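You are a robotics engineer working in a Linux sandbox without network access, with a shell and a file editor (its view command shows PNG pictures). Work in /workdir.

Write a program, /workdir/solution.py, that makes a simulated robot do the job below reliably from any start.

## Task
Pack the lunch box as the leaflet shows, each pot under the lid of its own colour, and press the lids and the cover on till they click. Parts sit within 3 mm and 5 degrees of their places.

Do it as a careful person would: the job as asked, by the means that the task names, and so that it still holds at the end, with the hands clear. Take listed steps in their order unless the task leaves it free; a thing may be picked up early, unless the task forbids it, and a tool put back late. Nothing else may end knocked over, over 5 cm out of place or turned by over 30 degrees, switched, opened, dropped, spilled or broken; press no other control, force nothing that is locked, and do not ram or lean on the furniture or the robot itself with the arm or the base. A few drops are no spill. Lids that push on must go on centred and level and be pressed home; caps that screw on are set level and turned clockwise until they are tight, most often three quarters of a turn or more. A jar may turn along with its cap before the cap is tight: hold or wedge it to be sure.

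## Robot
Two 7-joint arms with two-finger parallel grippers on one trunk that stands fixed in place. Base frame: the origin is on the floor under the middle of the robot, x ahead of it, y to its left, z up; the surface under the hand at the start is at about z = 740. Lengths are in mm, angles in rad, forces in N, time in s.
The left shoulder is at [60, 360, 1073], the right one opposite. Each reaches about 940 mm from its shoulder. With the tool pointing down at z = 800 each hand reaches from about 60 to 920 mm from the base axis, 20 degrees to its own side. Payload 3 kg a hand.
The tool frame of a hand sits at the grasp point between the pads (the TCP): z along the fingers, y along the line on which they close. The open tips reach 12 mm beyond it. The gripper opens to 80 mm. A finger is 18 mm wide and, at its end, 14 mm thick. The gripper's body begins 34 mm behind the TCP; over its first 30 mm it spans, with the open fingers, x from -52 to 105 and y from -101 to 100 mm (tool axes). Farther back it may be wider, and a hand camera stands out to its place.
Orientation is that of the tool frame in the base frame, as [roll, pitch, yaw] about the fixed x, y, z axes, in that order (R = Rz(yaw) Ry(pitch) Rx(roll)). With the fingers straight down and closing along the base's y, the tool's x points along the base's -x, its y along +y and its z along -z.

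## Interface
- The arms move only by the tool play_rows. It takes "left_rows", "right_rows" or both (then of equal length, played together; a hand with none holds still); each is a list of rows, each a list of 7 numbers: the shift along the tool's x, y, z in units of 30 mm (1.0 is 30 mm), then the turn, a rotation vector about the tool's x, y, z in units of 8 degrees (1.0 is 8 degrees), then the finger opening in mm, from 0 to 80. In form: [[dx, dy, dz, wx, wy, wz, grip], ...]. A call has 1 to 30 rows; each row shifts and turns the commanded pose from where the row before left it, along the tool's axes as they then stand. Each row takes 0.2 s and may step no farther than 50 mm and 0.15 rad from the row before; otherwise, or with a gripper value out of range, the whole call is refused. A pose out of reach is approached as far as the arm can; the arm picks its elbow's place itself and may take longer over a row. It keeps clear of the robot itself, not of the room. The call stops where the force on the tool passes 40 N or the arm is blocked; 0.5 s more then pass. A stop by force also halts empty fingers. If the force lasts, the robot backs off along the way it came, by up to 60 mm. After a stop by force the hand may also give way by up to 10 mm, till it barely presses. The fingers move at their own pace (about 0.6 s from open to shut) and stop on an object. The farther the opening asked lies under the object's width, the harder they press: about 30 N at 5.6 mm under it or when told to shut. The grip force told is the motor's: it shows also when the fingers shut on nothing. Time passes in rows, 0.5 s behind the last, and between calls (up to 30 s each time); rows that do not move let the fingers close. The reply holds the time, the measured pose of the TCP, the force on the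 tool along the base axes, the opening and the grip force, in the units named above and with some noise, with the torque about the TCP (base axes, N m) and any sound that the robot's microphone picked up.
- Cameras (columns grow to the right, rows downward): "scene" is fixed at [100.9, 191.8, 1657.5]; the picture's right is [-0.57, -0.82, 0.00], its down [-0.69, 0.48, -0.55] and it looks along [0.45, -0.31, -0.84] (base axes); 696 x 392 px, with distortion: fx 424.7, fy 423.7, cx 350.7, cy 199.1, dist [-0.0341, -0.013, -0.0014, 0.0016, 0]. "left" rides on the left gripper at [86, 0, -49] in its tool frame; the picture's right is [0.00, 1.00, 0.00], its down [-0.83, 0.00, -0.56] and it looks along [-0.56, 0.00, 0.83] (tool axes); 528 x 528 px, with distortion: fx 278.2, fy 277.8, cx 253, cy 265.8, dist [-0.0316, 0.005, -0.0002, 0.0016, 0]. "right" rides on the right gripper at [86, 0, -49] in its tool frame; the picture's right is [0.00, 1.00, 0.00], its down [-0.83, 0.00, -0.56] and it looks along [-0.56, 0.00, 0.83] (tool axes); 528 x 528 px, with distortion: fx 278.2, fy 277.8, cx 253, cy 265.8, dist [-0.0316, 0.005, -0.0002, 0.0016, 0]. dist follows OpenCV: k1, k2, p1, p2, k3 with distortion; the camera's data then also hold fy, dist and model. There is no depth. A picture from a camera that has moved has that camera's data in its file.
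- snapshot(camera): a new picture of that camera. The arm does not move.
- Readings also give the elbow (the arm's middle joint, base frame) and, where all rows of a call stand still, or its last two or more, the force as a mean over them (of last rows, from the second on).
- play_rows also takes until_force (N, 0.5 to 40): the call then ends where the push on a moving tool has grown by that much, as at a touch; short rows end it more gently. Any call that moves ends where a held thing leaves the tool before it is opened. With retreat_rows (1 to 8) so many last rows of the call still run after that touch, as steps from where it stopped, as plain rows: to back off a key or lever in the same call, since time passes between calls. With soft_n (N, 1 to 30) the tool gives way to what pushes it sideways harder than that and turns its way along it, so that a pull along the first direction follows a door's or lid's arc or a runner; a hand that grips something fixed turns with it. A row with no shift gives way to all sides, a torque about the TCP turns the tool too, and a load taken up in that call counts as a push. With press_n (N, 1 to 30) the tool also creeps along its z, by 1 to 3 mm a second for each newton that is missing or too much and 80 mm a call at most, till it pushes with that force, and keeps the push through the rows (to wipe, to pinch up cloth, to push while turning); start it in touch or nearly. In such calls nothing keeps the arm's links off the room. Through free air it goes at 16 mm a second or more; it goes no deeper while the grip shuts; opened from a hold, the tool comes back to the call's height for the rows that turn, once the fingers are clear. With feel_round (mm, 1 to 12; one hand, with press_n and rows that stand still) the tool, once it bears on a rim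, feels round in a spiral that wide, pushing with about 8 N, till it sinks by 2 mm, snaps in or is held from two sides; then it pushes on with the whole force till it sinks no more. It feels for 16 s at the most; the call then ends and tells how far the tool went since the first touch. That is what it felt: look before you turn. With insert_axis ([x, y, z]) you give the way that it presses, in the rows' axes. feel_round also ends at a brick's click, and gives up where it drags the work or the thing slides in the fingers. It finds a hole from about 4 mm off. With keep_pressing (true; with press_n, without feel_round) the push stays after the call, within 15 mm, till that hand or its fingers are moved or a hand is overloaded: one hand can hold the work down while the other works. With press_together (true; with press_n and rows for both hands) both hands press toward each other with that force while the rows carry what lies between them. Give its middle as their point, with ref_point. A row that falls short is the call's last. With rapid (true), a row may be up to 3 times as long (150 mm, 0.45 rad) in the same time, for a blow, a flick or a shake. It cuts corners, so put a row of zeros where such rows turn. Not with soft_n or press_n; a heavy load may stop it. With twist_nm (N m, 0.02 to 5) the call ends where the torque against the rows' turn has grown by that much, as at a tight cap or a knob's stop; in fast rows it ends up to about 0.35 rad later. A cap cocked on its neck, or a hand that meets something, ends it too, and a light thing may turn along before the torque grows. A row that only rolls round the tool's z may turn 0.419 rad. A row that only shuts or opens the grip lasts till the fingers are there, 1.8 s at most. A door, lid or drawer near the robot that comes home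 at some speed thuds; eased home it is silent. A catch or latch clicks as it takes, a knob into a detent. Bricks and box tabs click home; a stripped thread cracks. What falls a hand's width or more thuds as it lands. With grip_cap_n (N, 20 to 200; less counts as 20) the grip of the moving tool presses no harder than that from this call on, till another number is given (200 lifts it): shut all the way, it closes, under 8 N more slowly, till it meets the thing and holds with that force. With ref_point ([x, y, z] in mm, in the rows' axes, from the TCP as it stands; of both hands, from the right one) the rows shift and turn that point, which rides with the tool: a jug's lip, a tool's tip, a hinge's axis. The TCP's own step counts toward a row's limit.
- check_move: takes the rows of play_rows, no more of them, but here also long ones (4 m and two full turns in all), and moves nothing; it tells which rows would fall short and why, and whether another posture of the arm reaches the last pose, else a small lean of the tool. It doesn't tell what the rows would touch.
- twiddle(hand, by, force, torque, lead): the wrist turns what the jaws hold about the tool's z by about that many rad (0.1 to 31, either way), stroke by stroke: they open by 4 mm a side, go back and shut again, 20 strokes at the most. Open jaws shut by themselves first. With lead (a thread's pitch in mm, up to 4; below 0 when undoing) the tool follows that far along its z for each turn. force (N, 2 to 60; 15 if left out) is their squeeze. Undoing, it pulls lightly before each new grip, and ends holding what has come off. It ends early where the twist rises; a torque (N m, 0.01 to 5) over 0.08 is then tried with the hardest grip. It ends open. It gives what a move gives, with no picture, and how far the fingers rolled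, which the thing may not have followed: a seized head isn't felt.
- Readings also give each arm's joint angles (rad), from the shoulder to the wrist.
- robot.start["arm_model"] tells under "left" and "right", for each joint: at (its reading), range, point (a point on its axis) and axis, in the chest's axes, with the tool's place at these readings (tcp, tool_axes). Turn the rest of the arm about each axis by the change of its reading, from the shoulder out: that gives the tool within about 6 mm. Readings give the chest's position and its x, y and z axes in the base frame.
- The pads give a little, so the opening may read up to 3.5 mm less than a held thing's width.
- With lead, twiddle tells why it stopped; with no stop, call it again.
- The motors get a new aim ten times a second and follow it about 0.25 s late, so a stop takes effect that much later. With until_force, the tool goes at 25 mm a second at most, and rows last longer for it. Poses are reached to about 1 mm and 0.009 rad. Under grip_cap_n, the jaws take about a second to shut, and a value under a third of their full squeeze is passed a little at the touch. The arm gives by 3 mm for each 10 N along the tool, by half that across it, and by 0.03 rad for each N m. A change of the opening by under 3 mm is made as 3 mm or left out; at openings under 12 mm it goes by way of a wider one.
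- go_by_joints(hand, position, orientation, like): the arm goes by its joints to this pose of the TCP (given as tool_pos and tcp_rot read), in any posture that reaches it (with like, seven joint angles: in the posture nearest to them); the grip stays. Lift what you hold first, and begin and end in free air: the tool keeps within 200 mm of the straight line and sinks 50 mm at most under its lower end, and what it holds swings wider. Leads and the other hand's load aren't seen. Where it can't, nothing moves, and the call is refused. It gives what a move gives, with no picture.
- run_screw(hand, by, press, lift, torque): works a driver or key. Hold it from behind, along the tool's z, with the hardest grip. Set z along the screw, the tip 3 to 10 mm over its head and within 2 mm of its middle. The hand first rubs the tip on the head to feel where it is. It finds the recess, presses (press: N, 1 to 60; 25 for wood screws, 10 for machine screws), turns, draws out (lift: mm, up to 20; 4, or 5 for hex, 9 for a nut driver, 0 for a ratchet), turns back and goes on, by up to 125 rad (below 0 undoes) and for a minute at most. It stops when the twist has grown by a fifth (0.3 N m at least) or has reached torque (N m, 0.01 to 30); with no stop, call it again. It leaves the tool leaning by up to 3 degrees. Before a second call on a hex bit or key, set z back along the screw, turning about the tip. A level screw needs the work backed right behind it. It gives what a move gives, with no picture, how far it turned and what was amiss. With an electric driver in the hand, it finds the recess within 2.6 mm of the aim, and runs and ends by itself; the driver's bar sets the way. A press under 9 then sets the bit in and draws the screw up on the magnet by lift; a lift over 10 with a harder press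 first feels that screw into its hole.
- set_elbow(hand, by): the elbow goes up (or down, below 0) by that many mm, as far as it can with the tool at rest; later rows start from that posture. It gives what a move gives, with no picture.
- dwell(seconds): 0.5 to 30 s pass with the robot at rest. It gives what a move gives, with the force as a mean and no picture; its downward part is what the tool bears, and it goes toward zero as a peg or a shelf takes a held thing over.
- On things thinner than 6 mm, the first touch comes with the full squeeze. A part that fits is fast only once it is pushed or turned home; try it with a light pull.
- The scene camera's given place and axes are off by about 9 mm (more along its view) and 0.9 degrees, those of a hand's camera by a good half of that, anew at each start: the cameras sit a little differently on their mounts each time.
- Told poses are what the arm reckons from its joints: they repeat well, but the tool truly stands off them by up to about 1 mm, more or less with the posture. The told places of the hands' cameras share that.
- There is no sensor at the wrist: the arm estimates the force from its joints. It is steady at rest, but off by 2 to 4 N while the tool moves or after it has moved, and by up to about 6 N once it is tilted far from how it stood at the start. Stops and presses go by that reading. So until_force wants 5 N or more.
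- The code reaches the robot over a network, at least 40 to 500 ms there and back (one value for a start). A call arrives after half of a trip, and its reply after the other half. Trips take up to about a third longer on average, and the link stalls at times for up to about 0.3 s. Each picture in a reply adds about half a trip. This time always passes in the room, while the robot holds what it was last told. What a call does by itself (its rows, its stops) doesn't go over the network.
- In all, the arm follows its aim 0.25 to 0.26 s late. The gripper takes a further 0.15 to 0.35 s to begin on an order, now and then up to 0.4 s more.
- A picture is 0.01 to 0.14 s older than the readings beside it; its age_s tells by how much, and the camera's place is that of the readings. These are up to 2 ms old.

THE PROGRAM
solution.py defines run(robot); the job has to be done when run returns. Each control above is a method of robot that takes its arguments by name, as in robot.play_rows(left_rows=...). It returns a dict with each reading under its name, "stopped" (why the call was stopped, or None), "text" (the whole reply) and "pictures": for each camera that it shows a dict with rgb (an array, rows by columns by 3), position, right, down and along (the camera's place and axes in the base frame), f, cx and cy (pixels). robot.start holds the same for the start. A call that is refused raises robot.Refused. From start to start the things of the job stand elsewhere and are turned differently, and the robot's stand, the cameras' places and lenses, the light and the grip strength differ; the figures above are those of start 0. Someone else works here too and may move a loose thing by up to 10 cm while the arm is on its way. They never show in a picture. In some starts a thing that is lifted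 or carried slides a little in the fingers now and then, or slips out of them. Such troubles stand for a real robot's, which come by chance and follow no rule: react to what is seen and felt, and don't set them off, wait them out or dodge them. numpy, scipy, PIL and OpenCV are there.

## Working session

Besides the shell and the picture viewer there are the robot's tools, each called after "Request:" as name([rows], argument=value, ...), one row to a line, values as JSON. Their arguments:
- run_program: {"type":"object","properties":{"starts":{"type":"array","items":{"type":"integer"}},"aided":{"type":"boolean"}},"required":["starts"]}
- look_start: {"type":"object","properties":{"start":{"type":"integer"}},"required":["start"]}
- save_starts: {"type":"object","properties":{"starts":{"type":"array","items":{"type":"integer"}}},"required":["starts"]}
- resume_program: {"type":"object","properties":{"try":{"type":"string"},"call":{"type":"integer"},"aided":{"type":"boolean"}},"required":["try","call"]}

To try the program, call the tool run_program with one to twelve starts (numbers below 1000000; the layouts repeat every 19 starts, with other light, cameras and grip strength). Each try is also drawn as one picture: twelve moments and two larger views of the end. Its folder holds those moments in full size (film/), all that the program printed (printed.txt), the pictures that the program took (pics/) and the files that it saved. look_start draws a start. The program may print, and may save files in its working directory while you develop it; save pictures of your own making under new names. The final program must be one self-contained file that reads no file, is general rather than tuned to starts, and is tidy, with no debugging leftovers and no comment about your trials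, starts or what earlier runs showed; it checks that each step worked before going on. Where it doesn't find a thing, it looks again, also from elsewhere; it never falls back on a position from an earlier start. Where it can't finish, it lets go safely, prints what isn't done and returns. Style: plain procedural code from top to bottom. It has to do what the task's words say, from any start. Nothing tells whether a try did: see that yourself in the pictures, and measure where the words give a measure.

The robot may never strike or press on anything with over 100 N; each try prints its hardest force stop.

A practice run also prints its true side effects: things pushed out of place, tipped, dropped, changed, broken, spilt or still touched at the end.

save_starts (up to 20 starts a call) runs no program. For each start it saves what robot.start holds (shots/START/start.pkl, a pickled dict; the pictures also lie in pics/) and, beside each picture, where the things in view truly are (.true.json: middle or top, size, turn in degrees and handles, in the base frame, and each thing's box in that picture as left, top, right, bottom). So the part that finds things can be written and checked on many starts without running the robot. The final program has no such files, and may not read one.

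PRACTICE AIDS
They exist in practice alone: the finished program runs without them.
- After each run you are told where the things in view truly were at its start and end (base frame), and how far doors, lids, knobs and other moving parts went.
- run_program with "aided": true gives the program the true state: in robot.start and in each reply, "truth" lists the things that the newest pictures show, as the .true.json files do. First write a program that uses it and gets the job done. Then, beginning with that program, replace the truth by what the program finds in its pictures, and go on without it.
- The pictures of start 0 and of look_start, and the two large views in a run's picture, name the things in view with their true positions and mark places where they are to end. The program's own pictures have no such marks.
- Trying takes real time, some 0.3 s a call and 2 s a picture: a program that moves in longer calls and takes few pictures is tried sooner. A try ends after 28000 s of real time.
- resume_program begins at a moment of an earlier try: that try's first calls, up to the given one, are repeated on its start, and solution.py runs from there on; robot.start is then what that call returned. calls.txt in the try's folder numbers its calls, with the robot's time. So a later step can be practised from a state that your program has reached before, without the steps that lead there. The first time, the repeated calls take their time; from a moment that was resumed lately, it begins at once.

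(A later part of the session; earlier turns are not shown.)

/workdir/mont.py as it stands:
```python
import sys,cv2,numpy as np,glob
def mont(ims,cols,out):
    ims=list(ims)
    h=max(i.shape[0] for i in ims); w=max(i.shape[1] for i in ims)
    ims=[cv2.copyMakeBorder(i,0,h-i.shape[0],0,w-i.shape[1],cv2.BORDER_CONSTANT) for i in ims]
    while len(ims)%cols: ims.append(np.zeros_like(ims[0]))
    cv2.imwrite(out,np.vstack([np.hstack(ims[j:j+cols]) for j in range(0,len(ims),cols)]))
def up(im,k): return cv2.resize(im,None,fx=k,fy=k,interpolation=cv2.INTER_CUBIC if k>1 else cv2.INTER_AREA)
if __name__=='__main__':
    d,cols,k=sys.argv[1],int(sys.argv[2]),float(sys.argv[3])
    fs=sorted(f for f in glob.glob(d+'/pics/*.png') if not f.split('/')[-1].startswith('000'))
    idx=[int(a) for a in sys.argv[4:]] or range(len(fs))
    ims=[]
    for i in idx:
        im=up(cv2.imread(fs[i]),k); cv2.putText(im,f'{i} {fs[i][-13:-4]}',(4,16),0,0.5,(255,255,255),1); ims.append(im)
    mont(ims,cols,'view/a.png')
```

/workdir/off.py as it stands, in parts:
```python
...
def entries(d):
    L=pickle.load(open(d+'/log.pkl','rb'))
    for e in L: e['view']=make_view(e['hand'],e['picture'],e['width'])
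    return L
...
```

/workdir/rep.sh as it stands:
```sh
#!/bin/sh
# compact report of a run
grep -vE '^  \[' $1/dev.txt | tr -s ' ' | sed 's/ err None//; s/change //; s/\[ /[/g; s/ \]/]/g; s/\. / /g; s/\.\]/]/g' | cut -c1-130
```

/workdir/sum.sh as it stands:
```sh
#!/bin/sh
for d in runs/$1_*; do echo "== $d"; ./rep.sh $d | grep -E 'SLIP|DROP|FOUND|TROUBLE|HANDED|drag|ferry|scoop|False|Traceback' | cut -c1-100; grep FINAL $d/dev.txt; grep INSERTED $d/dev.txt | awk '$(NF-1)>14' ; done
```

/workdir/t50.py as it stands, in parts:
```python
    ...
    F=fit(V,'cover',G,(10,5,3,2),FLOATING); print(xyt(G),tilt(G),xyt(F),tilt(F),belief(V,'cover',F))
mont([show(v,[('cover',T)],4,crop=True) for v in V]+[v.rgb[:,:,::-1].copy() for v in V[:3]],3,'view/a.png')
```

```bash
cd /workdir; ./sum.sh 027 | cut -c1-110; grep -h -i 'stopped' runs/027_*/dev.txt | grep -v -i 'touch\|grown' | cut -c1-190 | head -30
```

```text
== runs/027_start124
DROP lean white divider box
FOUND white divider pics 22-30 [688 -316 756 -8] err [-0.3 0.1 0.1] tilt 79/79 10s
TAKE white divider right ferry cost 161 slant 90/17 w 32 [688 -316 756 -8] 
FOUND white divider pics 32-40 [472 134 742 169] err [0.7 0.2 0] tilt 90/90 4s
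HANDED True
INSERTED white divider False 0 calls
SPOT white divider False 0.00/87 [0 0 0 -0] err [89.9 -113.5 18] tilt 0/90
FOUND white divider pics 44-52 [437 -307 742 -67] err [0 0.8 0] tilt 90/90 10s
HANDED True
INSERTED white divider False 0 calls
SPOT white divider False 0.00/90 [0 0 0 -0] err [90.9 -107.5 18] tilt 0/90
FOUND white divider pics 56-64 [437 -314 742 108] err [0.4 1.6 0] tilt 90/90 10s
HANDED True
INSERTED white divider False 0 calls
SPOT white divider False 0.00/88 [0 0 0 -0] err [57.9 -69.5 18] tilt 0/90
FOUND white divider pics 68-76 [471 -354 742 -76] err [0.2 0.9 0] tilt 90/90 12s
TAKE white divider right drag cost 98 slant 90/0 w 0 [471 -354 742 -76] 
FOUND white divider pics 79-87 [445 -326 742 102] err [0.3 1.3 0] tilt 90/90 9s
TAKE white divider right drag cost 98 slant 90/0 w 0 [445 -326 742 102] 
HANDED True
INSERTED white divider False 0 calls
SPOT white divider False 0.00/89 [0 0 0 -0] err [56.9 -70.5 18] tilt 0/90
FOUND white divider pics 92-100 [472 -353 745 -149] err [0.8 1 3.2] tilt 90/90 12s
TAKE white divider right drag cost 99 slant 90/0 w 0 [472 -353 745 -149] 
TAKE white divider right drag cost 98 slant 90/0 w 0 [476 -371 745 -149] 
TROUBLE the white divider did not go into its place
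DROP lean orange divider box
FOUND orange divider pics 104-112 [771 -111 742 -39] err [0.2 1 0] tilt 90/90 9s
FOUND orange divider pics 114-122 [771 -110 742 9] err [0.3 1 0] tilt 90/90 9s
TAKE orange divider right drag cost 99 slant 90/0 w 0 [771 -110 742 9] 
FOUND orange divider pics 125-133 [732 -101 742 -22] err [-0 0.9 0] tilt 90/90 8s
HANDED True
INSERTED orange divider False 0 calls
SPOT orange divider False 0.09/92 [-0 0 0 0] err [52.7 -81.2 -6] tilt 0/10
FOUND orange divider pics 137-145 [503 -342 751 99] err [0.4 1.1 0.5] tilt 10/10 7s
DROP lean red lid box
FOUND red lid pics 162-170 [737 -298 757 -3] err [0.2 1.6 1.6] tilt 33/34 6s
TAKE red lid right ferry cost 6 slant 30/8 w 56 [737 -298 757 82] 
TAKE yellow lid left ferry cost 20 slant 0/0 w 56 [732 135 740 -74] 
TAKE blue lid left ferry cost 44 slant 24/24 w 56 [857 83 740 -48] 
DROP lean ice pack box
FOUND ice pack pics 191-199 [635 -119 750 172] err [0.1 1.5 1.4] tilt 27/27 13s
TAKE ice pack left ferry cost 14 slant 0/27 w 47 [635 -119 750 172] 
TAKE spoon right ferry cost 88 slant 24/24 w 12 [457 -287 740 -46] 
DROP lean spoon rack
FOUND spoon pics 206-214 [605 -459 771 173] err [0.9 1.6 1] tilt 26/26 11s
TAKE spoon right ferry cost 14 slant 0/26 w 12 [605 -459 771 173] 
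FINAL wd 258.1/-18/-68/T90 od 0.2/0/0 rp 1.8/0 yp 0.3/0 gp 0.7/0 bp 1.1/0 rl 1.8/0 yl 0.3/0 gl 0.7/0 bl 1.1/0 
== runs/027_start125
DROP lean white divider rack
FOUND white divider pics 22-30 [471 -321 742 85] err [-1.1 0.5 0] tilt 90/90 8s
HANDED True
DROP lean orange divider box
FOUND orange divider pics 35-43 [691 -173 742 -67] err [-0.6 -0.3 0] tilt 90/90 in box 9s
TAKE orange divider right drag cost 244 slant 90/0 w 0 [691 -173 742 -67] 
TAKE orange divider right drag cost 245 slant 90/0 w 0 [692 -174 742 -67] 
TAKE orange divider right drag cost 282 slant 90/0 w 0 [613 -178 742 -67] 
TAKE orange divider right drag cost 362 slant 90/0 w 0 [573 -182 742 -68] 
TAKE orange divider right drag cost 362 slant 90/0 w 0 [600 -180 742 -68] 
TAKE orange divider right drag cost 282 slant 90/0 w 0 [639 -178 742 -68] 
TAKE orange divider right drag cost 362 slant 90/0 w 0 [598 -179 742 -68] 
TAKE orange divider right drag cost 282 slant 90/0 w 0 [607 -178 742 -68] 
TAKE orange divider right drag cost 362 slant 90/0 w 0 [567 -179 742 -68] 
TAKE orange divider right drag cost 282 slant 90/0 w 0 [605 -177 742 -68] 
TAKE orange divider right drag cost 362 slant 90/0 w 0 [565 -178 742 -68] 
TAKE orange divider right drag cost 282 slant 90/0 w 0 [604 -176 742 -68] 
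TAKE orange divider right drag cost 362 slant 90/0 w 0 [561 -179 742 -68] 
TAKE orange divider right drag cost 282 slant 90/0 w 0 [601 -176 742 -68] 
TROUBLE the orange divider did not go into its place
SLIP blue pot
FOUND blue pot pics 68-76 [647 73 740 172] err [-0.8 0.2 0] tilt 0/0 11s
DROP lean red lid box
FOUND red lid pics 81-89 [700 5 754 -56] err [-1.5 -0.4 -0.9] tilt 30/33 5s
TAKE red lid left ferry cost 3 slant 30/0 w 56 [700 5 754 -156] 
TAKE ice pack right ferry cost 34 slant 12/12 w 47 [613 -273 740 99] 
FOUND ice pack pics 108-116 [698 -173 774 -80] err [-0.4 0.1 0.8] tilt 8/8 12s
TAKE ice pack right ferry cost 5 slant 0/8 w 47 [698 -173 774 -80] 
DROP lean spoon rack
FOUND spoon pics 122-130 [505 -377 740 174] err [-0.3 -0.1 0] tilt 0/0 8s
TAKE spoon right drag cost 26 slant 0/0 w 0 [505 -377 740 174] 
FINAL wd 0.6/0/0 od 156.5/-18/3/T90 rp 1.1/0 yp 0.3/0 gp 0.5/0 bp 0.5/0 rl 1.1/0 yl 0.3/0 gl 0.5/0 bl 0.5/0 ip
INSERTED white divider True 16 calls
INSERTED red lid True 18 calls
INSERTED cover True 24 calls
== runs/027_start126
DROP lean white divider rack
FOUND white divider pics 22-30 [546 -358 758 -2] err [0.3 -0.7 0.5] tilt 17/17 11s
DROP lean orange divider box
FOUND orange divider pics 35-43 [492 27 742 -84] err [0.8 -0.2 0] tilt 90/90 10s
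HANDED True
TAKE red lid left ferry cost 58 slant 31/31 w 56 [895 191 740 -44] 
DROP lean green lid box
FOUND green lid pics 68-76 [487 -59 752 -14] err [0.4 -0.8 0] tilt 180/180 4s
TAKE green lid right ferry cost 60 slant 180/0 w 56 [487 -59 752 -104] PASS
HANDED True
DROP lean ice pack box
FOUND ice pack pics 87-95 [661 -169 764 104] err [0.6 -0.1 0.7] tilt 90/90 13s
TAKE ice pack right ferry cost 75 slant 90/0 w 34 [661 -169 764 104] PASS
HANDED True
DROP lean spoon box
FOUND spoon pics 101-109 [703 21 753 41] err [0.4 -0.4 0.5] tilt 21/21 14s
TAKE spoon left scoop cost 172 slant 21/0 w 14 [703 21 753 41] 
FOUND spoon pics 111-119 [462 -128 740 30] err [1.1 0.1 0] tilt 0/0 14s
PLACED spoon False [0.98 0.27] 0.20/90
FOUND spoon pics 127-135 [601 -116 777 13] err [0.3 0.1 0.6] tilt 4/4 in box 15s
TAKE spoon right ferry cost 4 slant 0/4 w 12 [601 -116 777 13] 
FINAL wd 0.9/0/-0 od 0.4/0/-0 rp 1.4/0 yp 1.7/0 gp 0.4/0 bp 0.5/0 rl 1.4/0 yl 1.7/0 gl 0.4/0 bl 0.5/0 ip 1.1/0
INSERTED orange divider True 30 calls
INSERTED spoon True 31 calls
== runs/027_start127
DROP lean white divider rack
FOUND white divider pics 22-30 [565 -487 753 -106] err [-0.5 0.5 -0.3] tilt 0/0 11s
DROP lean orange divider box
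FOUND orange divider pics 35-43 [799 -152 742 -108] err [-0.6 -0.1 0] tilt 90/90 10s
TAKE orange divider right drag cost 125 slant 90/0 w 0 [799 -152 742 -108] 
FOUND orange divider pics 46-54 [787 -226 742 -121] err [-0.9 0.7 0] tilt 90/90 9s
HANDED True
INSERTED orange divider False 0 calls
SPOT orange divider False 0.02/175 [0 0 0 0] err [53.1 -71.2 -7] tilt 0/11
FOUND orange divider pics 58-66 [532 -327 751 -76] err [-0.2 0.5 0.1] tilt 12/11 7s
TAKE red pot left ferry cost 31 slant 12/12 w 49 [817 56 740 -44] 
TAKE yellow lid right ferry cost 30 slant 12/12 w 56 [800 -57 740 9] 
DROP lean blue lid box
FOUND blue lid pics 94-102 [534 -182 752 -109] err [-0.2 0 0] tilt 180/180 7s
TAKE blue lid right ferry cost 61 slant 180/0 w 56 [534 -182 752 161] PASS
HANDED True
DROP lean ice pack box
FOUND ice pack pics 110-118 [820 -228 764 -73] err [-0.6 0 0.7] tilt 90/90 12s
TAKE ice pack right ferry cost 298 slant 90/0 w 34 [820 -228 764 -73] PASS
FOUND ice pack pics 120-128 [820 -228 764 -100] err [-0.7 0.1 0.7] tilt 90/90 13s
TAKE ice pack right ferry cost 299 slant 90/0 w 34 [820 -228 764 -100] PASS
HANDED True
DROP lean spoon rack
FOUND spoon pics 134-142 [561 -310 740 -1] err [-0.6 -0 0] tilt 0/0 9s
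TAKE spoon right drag cost 23 slant 0/0 w 0 [561 -310 740 -1] 
FINAL wd 0.5/0/-0 od 0.5/0/-0 rp 1.5/0 yp 0.9/0 gp 0.4/0 bp 0.8/0 rl 1.5/0 yl 0.9/0 gl 0.4/0 bl 0.8/0 ip 2.2/0
INSERTED orange divider True 16 calls
== runs/027_start128
DROP lean white divider rack
FOUND white divider pics 22-30 [509 -386 751 96] err [0.8 0.7 0.4] tilt 91/91 6s
HANDED True
DROP lean orange divider rack
FOUND orange divider pics 35-43 [631 -388 740 101] err [0.2 0.5 0] tilt 0/0 5s
SLIP orange divider
FOUND orange divider pics 45-53 [630 -386 740 -79] err [0.2 0.8 0] tilt 0/0 5s
SLIP red pot
FOUND red pot pics 58-66 [723 70 740 53] err [1.2 0.7 0] tilt 0/0 10s
DROP lean red lid box
FOUND red lid pics 80-88 [570 -234 750 143] err [0.5 0.5 0.9] tilt 18/20 7s
TAKE red lid right ferry cost 2 slant 20/2 w 56 [570 -234 750 109] 
TAKE yellow lid right ferry cost 49 slant 24/24 w 56 [846 -55 740 37] 
SPOT yellow lid False 0.00/134 [0 0 0 0] err [72.6 -15.4 0] tilt 0/0
FOUND yellow lid pics 94-102 [774 -40 740 92] err [1.1 -0.3 0] tilt 0/0 8s
TAKE green lid left ferry cost 44 slant 24/24 w 56 [839 29 740 -41] 
TAKE ice pack right ferry cost 94 slant 12/12 w 47 [724 -303 740 89] 
DROP lean ice pack box
FOUND ice pack pics 117-125 [529 -12 740 151] err [0.7 0.2 0] tilt 0/0 11s
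DROP lean spoon rack
FOUND spoon pics 130-138 [530 -330 749 79] err [0.9 -0.4 1.1] tilt 66/66 5s
TAKE spoon right scoop cost 182 slant 66/0 w 16 [530 -330 749 79] 
FOUND spoon pics 140-148 [530 -330 749 78] err [1.1 -0.3 1] tilt 65/66 3s
TAKE spoon right scoop cost 245 slant 65/3 w 16 [530 -330 749 78] 
FOUND spoon pics 150-158 [530 -329 749 79] err [0.9 -0.1 1.2] tilt 65/66 6s
TAKE spoon right drag cost 173 slant 65/0 w 0 [530 -329 749 79] 
FOUND spoon pics 160-168 [536 -307 748 80] err [0.7 -0.2 1.1] tilt 63/63 7s
TAKE spoon right drag cost 173 slant 63/0 w 0 [536 -307 748 80] 
FOUND spoon pics 170-178 [537 -285 750 71] err [0.8 -0.2 0.6] tilt 70/71 10s
TAKE spoon right drag cost 173 slant 70/0 w 0 [537 -285 750 71] 
FOUND spoon pics 180-188 [537 -262 749 76] err [0.5 -0.1 1.3] tilt 65/66 8s
TAKE spoon right ferry cost 164 slant 90/25 w 12 [537 -262 749 76] 
FOUND spoon pics 190-198 [535 7 740 26] err [0.6 -0.2 0] tilt 0/0 8s
FINAL wd 0.2/0/0 od 0.2/0/0 rp 1.0/0 yp 0.9/0 gp 0.2/0 bp 0.5/0 rl 1.0/0 yl 0.9/0 gl 0.2/0 bl 0.5/0 ip 1.2/0/0
INSERTED cover True 23 calls
== runs/027_start129
DROP lean white divider rack
FOUND white divider pics 22-30 [425 -453 740 74] err [0 -0.2 0] tilt 0/0 5s
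DROP lean orange divider box
FOUND orange divider pics 35-43 [740 -241 757 86] err [0.4 0.6 1] tilt 95/96 8s
TAKE orange divider right scoop cost 171 slant 95/0 w 32 [740 -241 757 86] 
FOUND orange divider pics 45-53 [481 -85 742 -94] err [-0.4 -0.7 0] tilt 90/90 12s
FOUND orange divider pics 55-63 [482 -86 742 -101] err [-0.8 -0.4 0] tilt 90/90 11s
HANDED True
SPOT box False 0.00/0 [0 0 0 0] err [0.5 0.2 0] tilt 0/0
DROP lean green lid box
FOUND green lid pics 88-96 [676 -116 754 63] err [0.5 -0.4 0.5] tilt 29/30 4s
TAKE green lid right ferry cost 2 slant 30/1 w 56 [676 -116 754 -90] 
DROP lean ice pack box
FOUND ice pack pics 107-115 [587 -87 740 165] err [-0.1 -0.1 0] tilt 0/0 10s
DROP lean spoon box
FOUND spoon pics 120-128 [648 -337 740 -4] err [-0.4 -0.2 0] tilt 0/0 13s
TAKE spoon right drag cost 245 slant 0/0 w 0 [648 -337 740 -4] 
TAKE spoon right drag cost 45 slant 0/0 w 0 [589 -333 740 -4] 
SPOT spoon False 0.03/131 [0 0 0 0] err [-59.1 5.4 0] tilt 0/0
FOUND spoon pics 131-139 [648 -337 740 -4] err [-0.5 0.5 0] tilt 0/0 13s
TAKE spoon right drag cost 245 slant 0/0 w 0 [648 -337 740 -4] 
TAKE spoon right drag cost 247 slant 0/0 w 0 [647 -337 740 -4] 
SPOT spoon False 0.00/24 [0 0 0 0] err [-0.8 1.5 0] tilt 0/0
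FOUND spoon pics 142-150 [647 -338 740 -4] err [-0.5 0.4 0] tilt 0/0 14s
TAKE spoon right drag cost 245 slant 0/0 w 0 [647 -338 740 -4] 
TAKE spoon right drag cost 90 slant 0/0 w 0 [641 -336 740 -4] 
SPOT spoon False 0.00/147 [0 0 0 0] err [-36.1 -17.4 0] tilt 0/0
FOUND spoon pics 154-162 [648 -337 740 -4] err [-0.5 0.5 0] tilt 0/0 15s
TAKE spoon right drag cost 245 slant 0/0 w 0 [648 -337 740 -4] 
TAKE spoon right drag cost 25 slant 0/0 w 0 [623 -335 740 -4] 
SPOT spoon False 0.39/145 [0 0 0 -0] err [-24.9 3.1 0] tilt 0/0
FOUND spoon pics 165-173 [648 -338 740 -4] err [-0.5 0.4 0] tilt 0/0 15s
TAKE spoon right drag cost 245 slant 0/0 w 0 [648 -338 740 -4] 
TAKE spoon right drag cost 247 slant 0/0 w 0 [647 -337 740 -4] 
SPOT spoon False 0.04/24 [0 0 0 -0] err [-0.8 1.3 0] tilt 0/0
FOUND spoon pics 176-184 [648 -338 740 -4] err [-0.5 0.5 0] tilt 0/0 17s
TAKE spoon right drag cost 247 slant 0/0 w 0 [648 -338 740 -4] 
SPOT spoon False 0.04/26 [0 0 0 -0] err [-0.5 0.5 0] tilt 0/0
FOUND spoon pics 186-194 [648 -338 740 -4] err [-0.4 0.5 0] tilt 0/0 16s
TAKE spoon right drag cost 247 slant 0/0 w 0 [648 -338 740 -4] 
SPOT spoon False 0.04/26 [0 0 0 0] err [-0.4 0.5 0] tilt 0/0
FOUND spoon pics 196-204 [648 -337 740 -4] err [-0.5 0.5 0] tilt 0/0 14s
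TAKE spoon right drag cost 247 slant 0/0 w 0 [648 -337 740 -4] 
SPOT spoon False 0.04/26 [0 0 0 -0] err [-0.5 0.5 0] tilt 0/0
FOUND spoon pics 206-214 [648 -337 740 -4] err [-0.5 0.5 0] tilt 0/0 15s
TROUBLE the spoon did not go into its place
TAKE spoon right drag cost 245 slant 0/0 w 0 [648 -337 740 -4] 
TAKE spoon right drag cost 25 slant 0/0 w 0 [607 -335 740 -4] 
SPOT spoon False 0.22/146 [0 0 0 0] err [-41.4 3.4 0] tilt 0/0
FOUND spoon pics 218-226 [648 -338 740 -4] err [-0.5 0.4 0] tilt 0/0 13s
TAKE spoon right drag cost 245 slant 0/0 w 0 [648 -338 740 -4] 
TAKE spoon right drag cost 247 slant 0/0 w 0 [647 -336 740 -4] 
SPOT spoon False 0.21/34 [-0 0 0 -0] err [-0.7 1.6 0] tilt 0/0
FOUND spoon pics 229-237 [648 -337 740 -4] err [-0.5 0.5 0] tilt 0/0 15s
TAKE spoon right drag cost 245 slant 0/0 w 0 [648 -337 740 -4] 
TAKE spoon right drag cost 79 slant 0/0 w 0 [567 -332 740 -4] 
SPOT spoon False 0.02/164 [0 0 0 0] err [-81.1 6.4 0] tilt 0/0
FOUND spoon pics 240-248 [647 -338 740 -4] err [-0.5 0.5 0] tilt 0/0 14s
TAKE spoon right drag cost 245 slant 0/0 w 0 [647 -338 740 -4] 
TAKE spoon right drag cost 25 slant 0/0 w 0 [625 -335 740 -4] 
SPOT spoon False 0.04/147 [0 0 0 0] err [-20.1 -9.9 0] tilt 0/0
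FOUND spoon pics 252-260 [604 -391 740 16] err [-0.3 -0.1 0] tilt 0/0 14s
FINAL wd 0.7/0/-1 od 0.7/0/-1 rp 0.7/0 yp 0.6/0 gp 1.3/0 bp 0.7/0 rl 0.7/0 yl 0.6/0 gl 1.3/0 bl 0.7/0 ip 1.1/0
== runs/027_start130
DROP lean white divider box
FOUND white divider pics 22-30 [687 -332 740 0] err [-0.3 0.5 0] tilt 0/0 10s
TROUBLE the white divider did not go into its place
DROP lean orange divider rack
FOUND orange divider pics 46-54 [546 -418 740 96] err [-0.9 0.5 0] tilt 0/0 7s
DROP lean red lid box
FOUND red lid pics 71-79 [636 -336 759 -111] err [-0.1 0.4 0.5] tilt 44/44 5s
TAKE red lid right ferry cost 123 slant 20/28 w 56 [636 -336 759 75] 
SPOT box False 0.00/0 [0 0 0 -0] err [-0.3 0.6 0] tilt 0/0
TAKE blue lid left ferry cost 32 slant 12/12 w 56 [812 46 740 -34] 
DROP lean ice pack box
FOUND ice pack pics 97-105 [534 -202 740 90] err [-0.6 0.3 0] tilt 0/0 10s
TAKE ice pack right drag cost 23 slant 0/0 w 0 [534 -202 740 90] 
TAKE spoon right drag cost 24 slant 0/0 w 0 [395 -576 740 20] 
DROP lean spoon box
FOUND spoon pics 112-120 [552 -197 740 -95] err [-1.3 1 0] tilt 0/0 11s
TAKE spoon right drag cost 26 slant 0/0 w 0 [552 -197 740 -95] 
FINAL wd 159.1/-18/-87/T90 od 0.5/0/0 rp 0.4/0 yp 1.2/0 gp 1.3/0 bp 0.1/0 rl 0.4/0 yl 1.2/0 gl 1.3/0 bl 0.1/0 
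== runs/027_start131
DROP lean white divider box
FOUND white divider pics 22-30 [672 -270 766 -165] err [-5.5 17.8 -6.2] tilt 91/92 in box 11s
TAKE white divider right scoop cost 178 slant 91/0 w 32 [672 -270 766 -165] 
FOUND white divider pics 32-40 [387 111 742 121] err [1.2 1 0] tilt 90/90 6s
HANDED True
DROP lean orange divider rack
FOUND orange divider pics 45-53 [479 -268 741 4] err [0.7 0.1 0.1] tilt 56/56 8s
TAKE orange divider right scoop cost 185 slant 56/0 w 29 [479 -268 741 4] 
FOUND orange divider pics 55-63 [414 134 740 90] err [0.2 0.9 0] tilt 0/0 8s
DROP lean blue lid box
FOUND blue lid pics 92-100 [752 -274 755 -9] err [1 0.7 -0.7] tilt 34/34 10s
TAKE blue lid right ferry cost 6 slant 30/9 w 56 [752 -274 755 103] 
DROP lean ice pack box
FOUND ice pack pics 106-114 [530 -54 740 97] err [0.5 0.2 0] tilt 0/0 11s
DROP lean spoon box
FOUND spoon pics 119-127 [729 -290 778 147] err [1.1 0.1 -0.6] tilt 0/1 16s
TAKE spoon right ferry cost 2 slant 0/0 w 12 [729 -290 778 147] 
FINAL wd 0.7/0/-1 od 0.7/0/0 rp 0.2/0 yp 0.9/0 gp 1.8/0 bp 0.8/0 rl 0.2/0 yl 0.9/0 gl 1.8/0 bl 0.8/0 ip 0.9/0/
INSERTED red lid True 21 calls
  [169] deliver>set_aside>lower l n=15 pos [ 454.8 -339.4  782.7] F [2.9 0.4 0.7] w 3.2 40.2 stopped in row 15 (left hand): the force on the tool changed by as much as was asked; the command
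  [207] deliver>take>lower r n=4 pos [ 445.3 -363.2  752.3] F [0.6 1.  2.3] w 40.0 0.2 stopped in row 4 (right hand): the force on the tool changed by as much as was asked; the commanded pos
  [227] deliver>set_aside>lower l n=24 pos [ 449.2 -342.2  781.5] F [ 2.2  1.  -0.2] w 3.2 39.6 stopped in row 22 (left hand): the force on the tool changed by as much as was asked; the comm
  [265] deliver>take>lower r n=3 pos [ 440.7 -369.4  752.3] F [ 0.5 -0.1  1.1] w 40.0 0.1 stopped in row 3 (right hand): the force on the tool changed by as much as was asked; the commanded 
  [285] deliver>set_aside>lower l n=20 pos [ 465.7 -333.9  783.1] F [ 2.  -0.4  0.4] w 3.2 39.7 stopped in row 18 (left hand): the force on the tool changed by as much as was asked; the comm
  [321] deliver>drag>lower r n=25 pos [ 450.5 -354.2  755.9] F [ 1.3 -0.6  2.3] w 0.0 30.4 stopped in row 12 (right hand): the force on the tool changed by as much as was asked; the commande
  [333] take>shut_on>set_grip r n=3 pos [ 441.  -381.5  752.1] F [-0.2  0.9  0.1] w 34.2 4.6 stops so far: 1, the hardest at 40 N stopped in row 1 (right hand): the force on the tool passed 
  [364] deliver>drag>lower r n=25 pos [ 425.4 -324.3  756.7] F [0.2 0.5 1.8] w 0.0 31.1 stops so far: 1, the hardest at 40 N stopped in row 11 (right hand): the force on the tool changed by 
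  [394] deliver>set_aside>lower l n=21 pos [ 466.3 -332.7  785.1] F [ 1.5 -0.6  0.6] w 3.2 39.9 stops so far: 1, the hardest at 40 N stopped in row 18 (left hand): the force on the tool chan
  [430] deliver>drag>lower r n=25 pos [ 457.2 -367.2  756.3] F [ 0.2 -0.7  0.6] w 0.0 29.3 stops so far: 1, the hardest at 40 N stopped in row 14 (right hand): the force on the tool changed 
  [432] deliver>drag>move r n=12 pos [ 462.3 -384.   756.9] F [-0.8  1.1  1.2] w 0.0 0.1 stops so far: 2, the hardest at 40 N stopped in row 7 (right hand): the force on the tool passed its 
  [439] deliver>drag>lower r n=24 pos [ 454.4 -369.9  756.6] F [0.8 0.6 0.8] w 0.0 0.4 stops so far: 2, the hardest at 40 N stopped in row 13 (right hand): the force on the tool changed by a
  [489] deliver>take>line_up r n=4 pos [ 722.2 -117.   770.3] F [ 0.5 -1.3  2.2] w 39.6 0.1 stops so far: 2, the hardest at 40 N stopped in row 2 (right hand): the force on the tool changed 
  [522] deliver>drag>lower r n=25 pos [ 760.3 -124.1  756.9] F [2.  1.  1.2] w 0.0 30.6 stops so far: 2, the hardest at 40 N stopped in row 11 (right hand): the force on the tool changed by 
  [534] take>shut_on>set_grip r n=3 pos [ 680.6 -105.   753.1] F [ 2.3 -0.6 -0.4] w 30.7 39.9 stops so far: 3, the hardest at 40 N stopped in row 1 (right hand): the force on the tool passed
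  [589] deliver>set_aside>lower l n=10 pos [ 498.1 -314.3  782.7] F [3.3 1.2 2.3] w 3.2 40.4 stops so far: 3, the hardest at 40 N stopped in row 6 (left hand): the force on the tool changed 
  [714] insert>insert>lower r n=6 pos [ 614.9 -234.1  789.9] F [ 0.6 -0.1  0.1] w 47.3 39.7 stops so far: 3, the hardest at 40 N stopped in row 6 (right hand): the force on the tool changed 
  [817] press>press>lower r n=28 pos [ 622.8 -172.3  790.6] F [-0.7  0.8  3.6] w 54.0 40.1 heard: snap stops so far: 3, the hardest at 40 N stopped in row 14 (right hand): the force on the t
  [870] press>press>lower r n=28 pos [ 690.2 -181.   790.1] F [0.5 0.6 4.6] w 54.5 39.7 heard: snap stops so far: 3, the hardest at 40 N stopped in row 18 (right hand): the force on the tool
  [919] press>press>lower r n=28 pos [ 616.1 -232.9  789.8] F [-0.8  0.6  3.6] w 54.0 40.3 heard: snap stops so far: 3, the hardest at 40 N stopped in row 14 (right hand): the force on the t
  [970] press>press>lower r n=28 pos [ 681.5 -241.3  791.2] F [-0.2  0.4  4.3] w 54.7 39.7 heard: snap stops so far: 3, the hardest at 40 N stopped in row 15 (right hand): the force on the t
  [994] tidy>centre>lower r n=3 pos [ 679.8 -242.8  791.6] F [-0.7  0.7  1.4] w 54.7 40.2 stops so far: 3, the hardest at 40 N stopped in row 3 (right hand): the force on the tool changed by
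  [1157] deliver>set_aside>lower r n=10 pos [ 511.4 -104.7  758.9] F [-0.3  1.4  2.8] w 11.1 40.5 stops so far: 3, the hardest at 40 N stopped in row 10 (right hand): the force on the tool c
  [1243] press>press>lower r n=28 pos [ 678.2 -211.3  813.9] F [0.2 0.6 2.3] w 13.6 41.2 heard: snap stops so far: 3, the hardest at 40 N stopped in row 16 (right hand): the force on the too
  [188] deliver>drag>move r n=4 pos [ 683.  -190.1  769.8] F [-0.3 -1.   2.4] w 0.0 27.7 stopped in row 4 (right hand): the force on the tool changed by as much as was asked; the commanded p
  [196] deliver>drag>lower r n=25 pos [ 686.2 -189.   756. ] F [ 0.9 -3.4 -0.1] w 0.0 27.0 stopped in row 13 (right hand): the force on the tool changed by as much as was asked; the commande
  [206] deliver>drag>lower r n=25 pos [ 606.3 -194.4  756.3] F [ 1.6 -2.5 -0.1] w 0.0 27.3 stopped in row 9 (right hand): the force on the tool changed by as much as was asked; the commanded
  [216] deliver>drag>lower r n=24 pos [ 591.5 -197.2  755.9] F [ 1.5 -1.7  0.3] w 0.0 27.3 stopped in row 12 (right hand): the force on the tool changed by as much as was asked; the commande
  [218] deliver>drag>move r n=11 pos [ 608.8 -196.3  755.9] F [-0.3 -2.1  1.6] w 9.9 0.1 stops so far: 1, the hardest at 40 N stopped in row 6 (right hand): the force on the tool passed its 
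  [226] deliver>drag>lower r n=24 pos [ 608.5 -194.1  755.8] F [ 1.4 -2.7  0.5] w 0.0 0.0 stops so far: 1, the hardest at 40 N stopped in row 11 (right hand): the force on the tool changed b
```

```bash
cd /workdir && cat > t49.py <<'EOF'
from off import *
ims=[]
for a in sys.argv[1:]:
    k,idx=a.split(':'); L=entries(glob.glob('runs/'+k)[0])
    for i in idx.split(','):
        im=L[int(i)]['view'].rgb[40:420,64:464,::-1].copy(); cv2.putText(im,k[-3:]+':'+i,(4,16),0,0.5,(255,255,255),1); ims.append(im)
mont(ims,4,'view/a.png')
EOF
python3 t49.py 027_start125:36,39,42,50 027_start129:121,124,127,129 027_start130:23,26,29,33 027_start128:131,134,137,139; ./rep.sh runs/027_start130 | head -34
```

```text
TAKE white divider right pack cost 7 slant 0/0 w 4 [487 -438 744 94] 
SPOT white divider True 1.00/168 [1 0.1 0 0] err [-0.1 1.1 0] tilt 0/0
DROP lean white divider box
FOUND white divider pics 22-30 [687 -332 740 0] err [-0.3 0.5 0] tilt 0/0 10s
TAKE white divider right pack cost 205 slant 0/0 w 4 [687 -332 740 0] 
SPOT white divider True 1.00/168 [-0.1 0.1 -0 0] err [-0.4 0.6 0] tilt 0/0
TAKE white divider right pack cost 206 slant 0/0 w 4 [687 -331 740 -180] 
SPOT white divider True 1.00/169 [0.3 -0.1 -0 -0] err [-0.7 0.7 0] tilt 0/0
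TAKE white divider right pack cost 262 slant 0/0 w 4 [686 -331 740 0] 
SPOT white divider True 1.00/168 [0.4 -0.1 0 0] err [-0.3 0.6 0] tilt 0/0
TAKE white divider right pack cost 286 slant 0/0 w 4 [687 -331 740 -180] 
SPOT white divider True 1.00/167 [0.5 -0.1 -0 -0] err [-0.8 0.7 0] tilt 0/0
TAKE white divider right pack cost 342 slant 0/0 w 4 [686 -331 740 0] 
SPOT white divider True 1.00/166 [0.5 -0.3 0 -0] err [-0.3 0.4 0] tilt 0/0
TAKE white divider right pack cost 366 slant 0/0 w 4 [687 -332 740 -180] 
SPOT white divider True 0.99/168 [0.9 -0.1 -0 0] err [-1.2 0.6 0] tilt 0/0
TAKE white divider right pack cost 422 slant 0/0 w 4 [686 -331 740 0] 
SPOT white divider True 1.00/166 [1 -0.2 0 0] err [-0.2 0.4 0] tilt 0/0
TAKE white divider right pack cost 446 slant 0/0 w 4 [687 -332 740 -180] 
SPOT white divider True 1.00/168 [0.8 -0.3 -0 -0] err [-1 0.7 0] tilt 0/0
TAKE white divider right pack cost 502 slant 0/0 w 4 [686 -331 740 0] 
SPOT white divider True 1.00/166 [0.8 -0.1 0 0] err [-0.2 0.6 0] tilt 0/0
TAKE white divider right pack cost 526 slant 0/0 w 4 [687 -331 740 -180] 
SPOT white divider True 1.00/169 [0.4 -0.1 -0 -0] err [-0.5 0.7 0] tilt 0/0
TAKE white divider right pack cost 605 slant 0/0 w 4 [686 -331 740 0] 
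SPOT white divider True 1.00/167 [-0.1 -0.2 0 0] err [-0.6 0.5 0] tilt 0/0
TAKE white divider right pack cost 606 slant 0/0 w 4 [686 -331 740 -180] 
SPOT white divider True 1.00/166 [0.5 -0.3 -0 -0] err [-1 0.8 0] tilt 0/0
TAKE white divider right pack cost 662 slant 0/0 w 4 [686 -331 740 0] 
SPOT white divider True 1.00/168 [0.3 -0.3 0 0] err [-0.7 0.5 0] tilt 0/0
TAKE white divider right pack cost 663 slant 0/0 w 4 [686 -332 740 -180] 
SPOT white divider True 0.99/169 [0.3 -0.1 -0 0] err [-1 0.6 0] tilt 0/0
TROUBLE the white divider did not go into its place
TAKE orange divider right pack cost 1 slant 0/0 w 4 [529 -435 744 94] 
```

View /workdir/view/a.png

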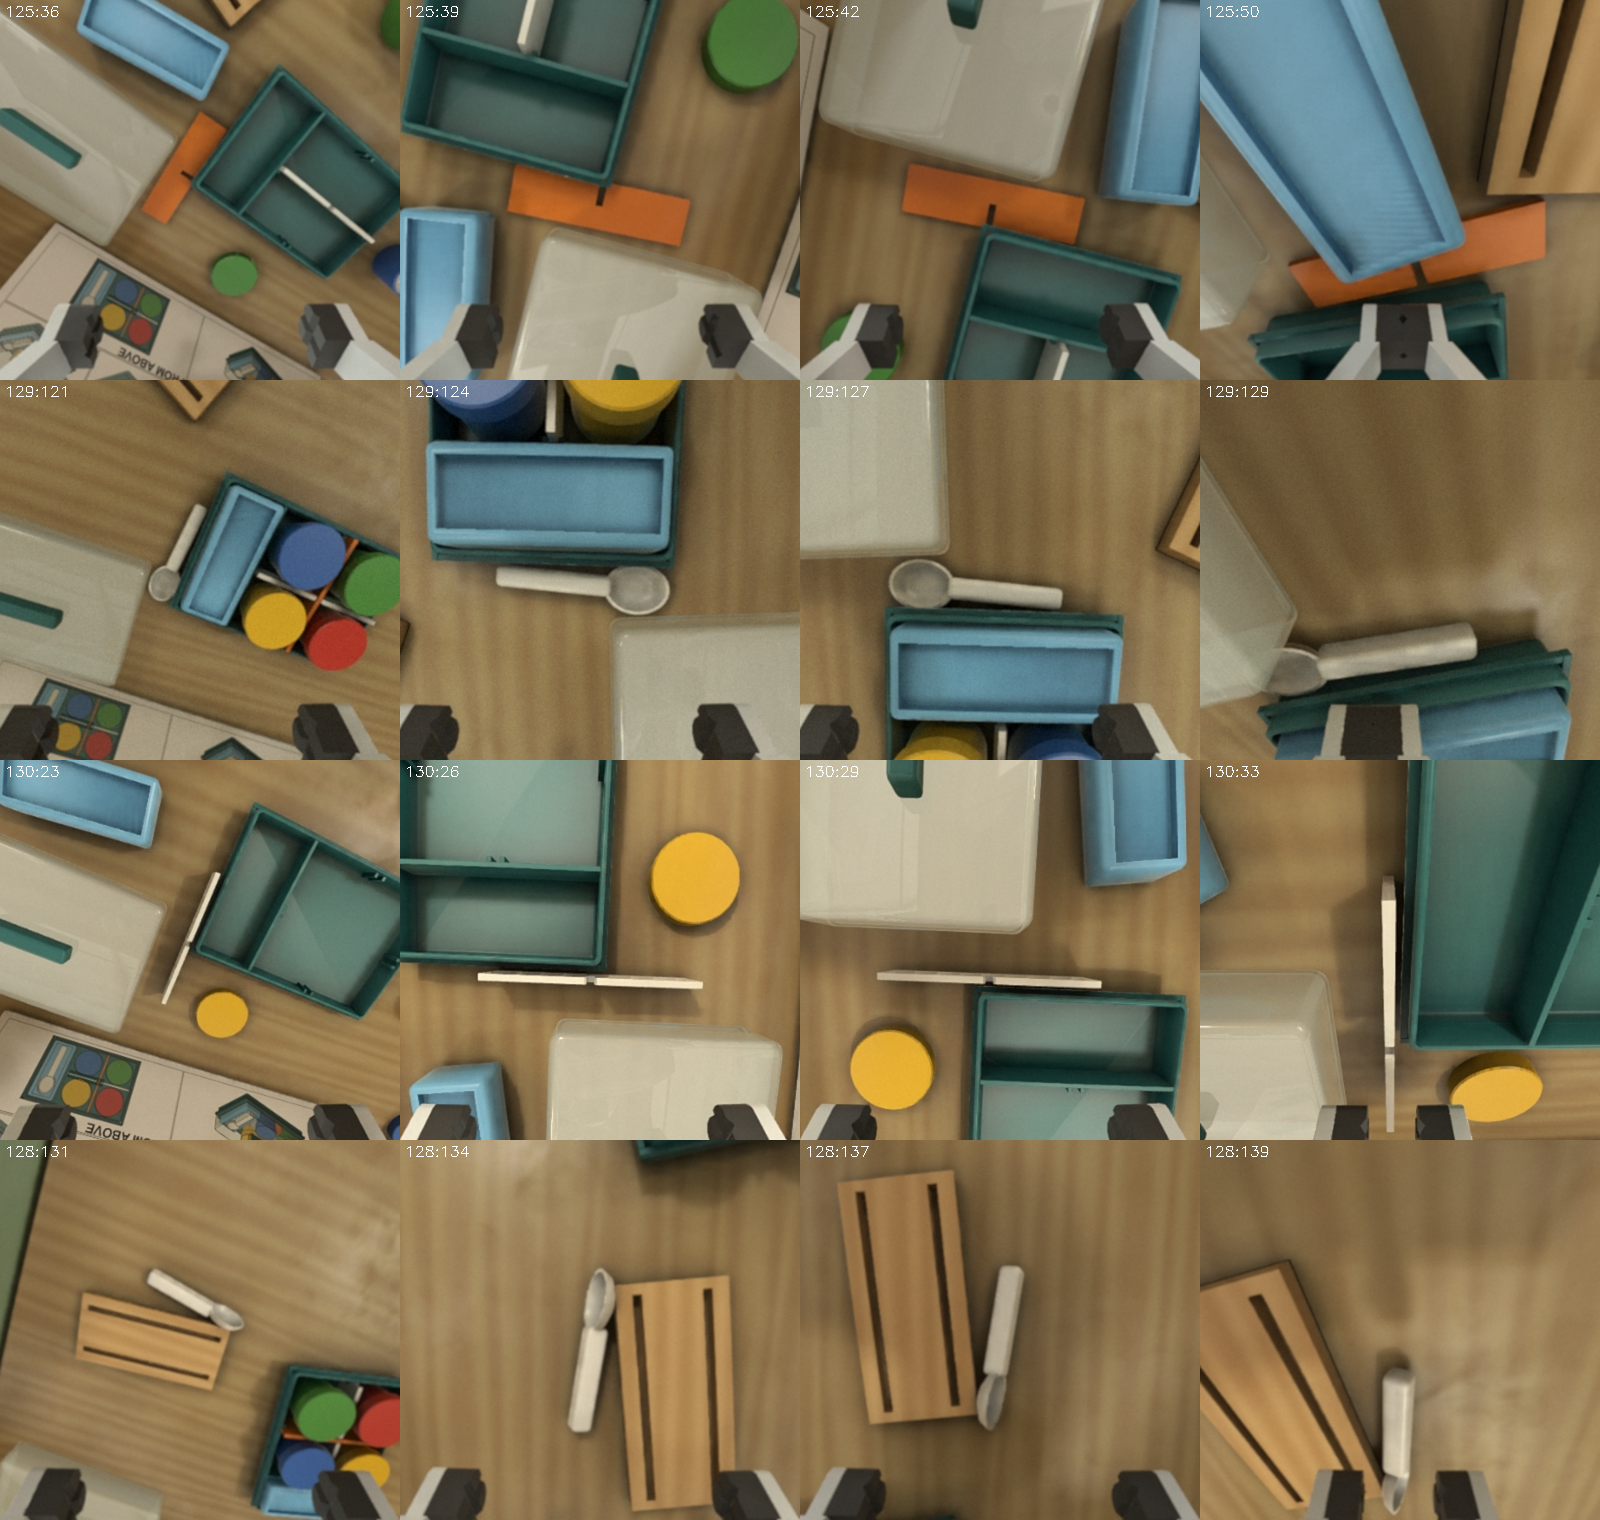

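```bash
cd /workdir && grep -A9 'TAKE spoon right scoop' runs/027_start128/dev.txt | cut -c1-200; grep -h 'passed its' runs/027_*/dev.txt | cut -c1-120; grep -B12 -A3 -m1 'passed its' runs/027_start124/dev.txt | cut -c1-150; grep -A14 -m1 'drag cost 99 slant 90/0 w 0 \[ 472' runs/027_start124/dev.txt | cut -c1-150
```

```text
TAKE spoon right scoop cost 182 slant 66/0 w 16 [ 530. -330.  749.   79.] 
  [731] approach>travel>move r n=14 pos [ 523.1 -366.3  851.9] F [-0.6  1.  -0.3] w 24.0 0.0
  [732] approach>travel>move r n=3 pos [ 522.3 -367.3  806.1] F [-0.7  0.7  0. ] w 24.0 0.1
  [733] PIC 139 take>approach>approach
SPOT spoon True 0.80/111 change [ 0.  -0.2 -0.4  0.1] err [ 1.3 -0.4  1.1] tilt 66/66
  [734] take>line_up>move r n=3 pos [ 523.3 -366.8  792.5] F [-1.   1.8  0.5] w 24.0 0.0
  [735] deliver>take>line_up r n=4 pos [ 523.3 -366.6  782.5] F [-1.  -0.3  1.1] w 24.0 0.0
  [736] deliver>take>line_up r n=4 pos [ 522.2 -368.2  782.3] F [-0.5  0.4  0.9] w 24.0 0.0
  [737] deliver>take>lower r n=10 pos [ 522.2 -368.4  765.4] F [-0.8  0.8  1.7] w 24.0 0.3 stopped in row 8 (right hand): the force on the tool changed by as much as was asked; the commanded pose now 
  [738] deliver>take>set_grip r n=3 pos [ 522.2 -368.4  765.5] F [-0.6  1.2  2. ] w 24.0 0.0
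--
TAKE spoon right scoop cost 245 slant 65/3 w 16 [ 530. -330.  749.   78.] 
  [764] approach>travel>move r n=30 pos [ 522.  -362.3  852. ] F [-2.9  1.6  0.8] w 23.7 0.2
  [765] approach>travel>move r n=7 pos [ 521.1 -368.7  852. ] F [-1.6  1.5  1.8] w 23.7 0.1
  [766] approach>travel>move r n=3 pos [ 520.7 -368.6  806.8] F [-0.8  1.7  0.8] w 23.7 0.1
  [767] PIC 149 take>approach>approach
SPOT spoon True 0.81/180 change [-0.   0.2  0.4  0. ] err [ 0.6 -0.3  1. ] tilt 65/66
  [768] take>line_up>move r n=3 pos [ 520.5 -368.9  793. ] F [-0.6  1.5  0.9] w 23.7 0.0
  [769] deliver>take>line_up r n=4 pos [ 520.5 -368.9  782.9] F [-2.6  1.5  2.1] w 23.7 0.0
  [770] deliver>take>lower r n=10 pos [ 521.  -369.2  764.8] F [-1.9  2.3  2. ] w 23.7 0.0 stopped in row 9 (right hand): the force on the tool changed by as much as was asked; the commanded pose now 
  [771] deliver>take>set_grip r n=3 pos [ 521.  -369.2  764.8] F [-1.9  2.7  2. ] w 23.7 0.0
  [333] take>shut_on>set_grip r n=3 pos [ 441.  -381.5  752.1] F [-0.2  0.9  0.1] w 34.2 4.6 stops so far: 1, the hardes
  [432] deliver>drag>move r n=12 pos [ 462.3 -384.   756.9] F [-0.8  1.1  1.2] w 0.0 0.1 stops so far: 2, the hardest at
  [534] take>shut_on>set_grip r n=3 pos [ 680.6 -105.   753.1] F [ 2.3 -0.6 -0.4] w 30.7 39.9 stops so far: 3, the harde
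  [218] deliver>drag>move r n=11 pos [ 608.8 -196.3  755.9] F [-0.3 -2.1  1.6] w 9.9 0.1 stops so far: 1, the hardest at
  [247] deliver>drag>move r n=11 pos [ 615.4 -194.   755.8] F [-1.2 -0.5  1.3] w 0.0 0.3 stops so far: 2, the hardest at
  [793] deliver>drag>move r n=21 pos [ 563.8 -421.5  765.4] F [1.7 0.3 1.6] w 0.0 0.0 stops so far: 3, the hardest at 40
  [717] approach>travel>move r n=9 pos [ 445.5 -260.3 1024.5] F [ 1.6 -2.6 -0.2] w 24.0 0.2 stops so far: 1, the hardest
  [185] take>shut_on>set_grip r n=3 pos [ 794.7 -276.2  752.6] F [ 0.2 -0.6  0.8] w 30.9 39.0 stops so far: 1, the harde
  [221] take>shut_on>set_grip l n=3 pos [465.3 -36.3 752.1] F [0.7 0.4 1.8] w 30.6 43.7 stops so far: 1, the hardest at 
  [225] take>shut_on>set_grip r n=3 pos [ 430.9 -285.1  752.6] F [ 1.9 -2.6  0.7] w 17.4 0.3 stops so far: 1, the hardes
  [323] deliver>drag>move r n=11 pos [ 423.3 -325.6  755.8] F [ 2.  -3.1  6.8] w 0.0 30.9
  [324] drag>rise>move r n=6 pos [ 422.7 -325.6  794.2] F [0.3 0.  0.9] w 0.0 30.9
TAKE white divider right pack cost 76 slant 90/0 w 32 [ 444. -326.  742.  -76.] PASS
  [325] approach>travel>move r n=2 pos [ 422.8 -325.5  808.2] F [ 0.3  0.  -0.7] w 40.0 0.1
  [326] approach>travel>move r n=9 pos [ 441.7 -381.   808.7] F [-1.1  2.1 -0.9] w 40.0 0.0
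  [327] approach>travel>move r n=2 pos [ 441.8 -381.2  793.8] F [0.1 0.7 0.9] w 40.0 0.0
  [328] approach>travel>move r n=3 pos [ 441.3 -381.3  783.9] F [ 0.1 -0.3  1.6] w 40.0 0.0
  [329] PIC 78 take>approach>approach
SPOT white divider True 0.82/135 change [ 0.4  0.  -0.4 -0. ] err [0.2 1.  0. ] tilt 90/90
  [330] take>line_up>move r n=3 pos [ 441.5 -381.9  769.5] F [0.4 0.2 1.8] w 40.0 0.0
  [331] deliver>take>line_up r n=4 pos [ 441.9 -381.6  760.1] F [ 1.6 -0.1  1.4] w 40.0 0.2
  [332] deliver>take>lower r n=3 pos [ 441.5 -381.6  751.9] F [ 0.8 -0.2  1.9] w 40.0 0.0
  [333] take>shut_on>set_grip r n=3 pos [ 441.  -381.5  752.1] F [-0.2  0.9  0.1] w 34.2 4.6 stops so far: 1, the hardest at 40 N stopped in row 1 (ri
  [334] deliver>take>set_grip r n=3 pos [ 441.4 -381.3  751.9] F [1.2 0.9 0.9] w 39.9 0.0 stops so far: 1, the hardest at 40 N
  [335] deliver>take>move r n=7 pos [ 442.  -382.1  783.8] F [ 0.   0.1 -2.5] w 39.9 0.1 stops so far: 1, the hardest at 40 N
  [336] circle>travel>move r n=7 pos [ 441.9 -383.3  956.1] F [0.1 0.4 0.4] w 79.9 0.1 stops so far: 1, the hardest at 40 N
TAKE white divider right drag cost 99 slant 90/0 w 0 [ 472. -353.  745. -149.] 
  [426] approach>travel>move r n=18 pos [ 458.8 -366.7  845.1] F [-0.1  0.1 -0.6] w 0.0 29.0 stops so far: 1, the hardest at 40 N
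  [427] approach>travel>move r n=3 pos [ 458.7 -366.9  787.9] F [0.1 0.1 0.1] w 0.0 29.5 stops so far: 1, the hardest at 40 N
  [428] PIC 101 drag>approach>approach
SPOT white divider True 0.73/198 change [ 0.4 -0.   1.6 -0. ] err [-0.7  0.2  3.2] tilt 90/90
  [429] deliver>drag>move r n=4 pos [ 456.7 -366.6  767.1] F [ 0.2 -0.8  0.1] w 0.0 29.4 stops so far: 1, the hardest at 40 N
  [430] deliver>drag>lower r n=25 pos [ 457.2 -367.2  756.3] F [ 0.2 -0.7  0.6] w 0.0 29.3 stops so far: 1, the hardest at 40 N stopped in row 14 (rig
  [431] deliver>drag>move r n=2 pos [ 457.2 -367.2  756.3] F [-1.  -0.6  6.9] w 0.0 29.7 stops so far: 1, the hardest at 40 N
  [432] deliver>drag>move r n=12 pos [ 462.3 -384.   756.9] F [-0.8  1.1  1.2] w 0.0 0.1 stops so far: 2, the hardest at 40 N stopped in row 7 (right 
  [433] drag>rise>move r n=6 pos [ 461.6 -384.6  796.1] F [ 0.6  0.9 -0.3] w 0.0 0.1 stops so far: 2, the hardest at 40 N
TAKE white divider right drag cost 98 slant 90/0 w 0 [ 476. -371.  745. -149.] 
  [434] approach>travel>move r n=2 pos [ 461.8 -384.5  808.5] F [ 0.7  0.8 -2.2] w 0.0 0.0 stops so far: 2, the hardest at 40 N
  [435] approach>travel>move r n=2 pos [ 454.6 -369.9  808.5] F [ 0.6 -1.4 -0.8] w 0.0 0.1 stops so far: 2, the hardest at 40 N
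  [436] approach>travel>move r n=2 pos [ 454.8 -370.3  786.7] F [-0.1 -0.1  0.1] w 0.0 0.0 stops so far: 2, the hardest at 40 N
  [437] PIC 102 drag>approach>approach
```

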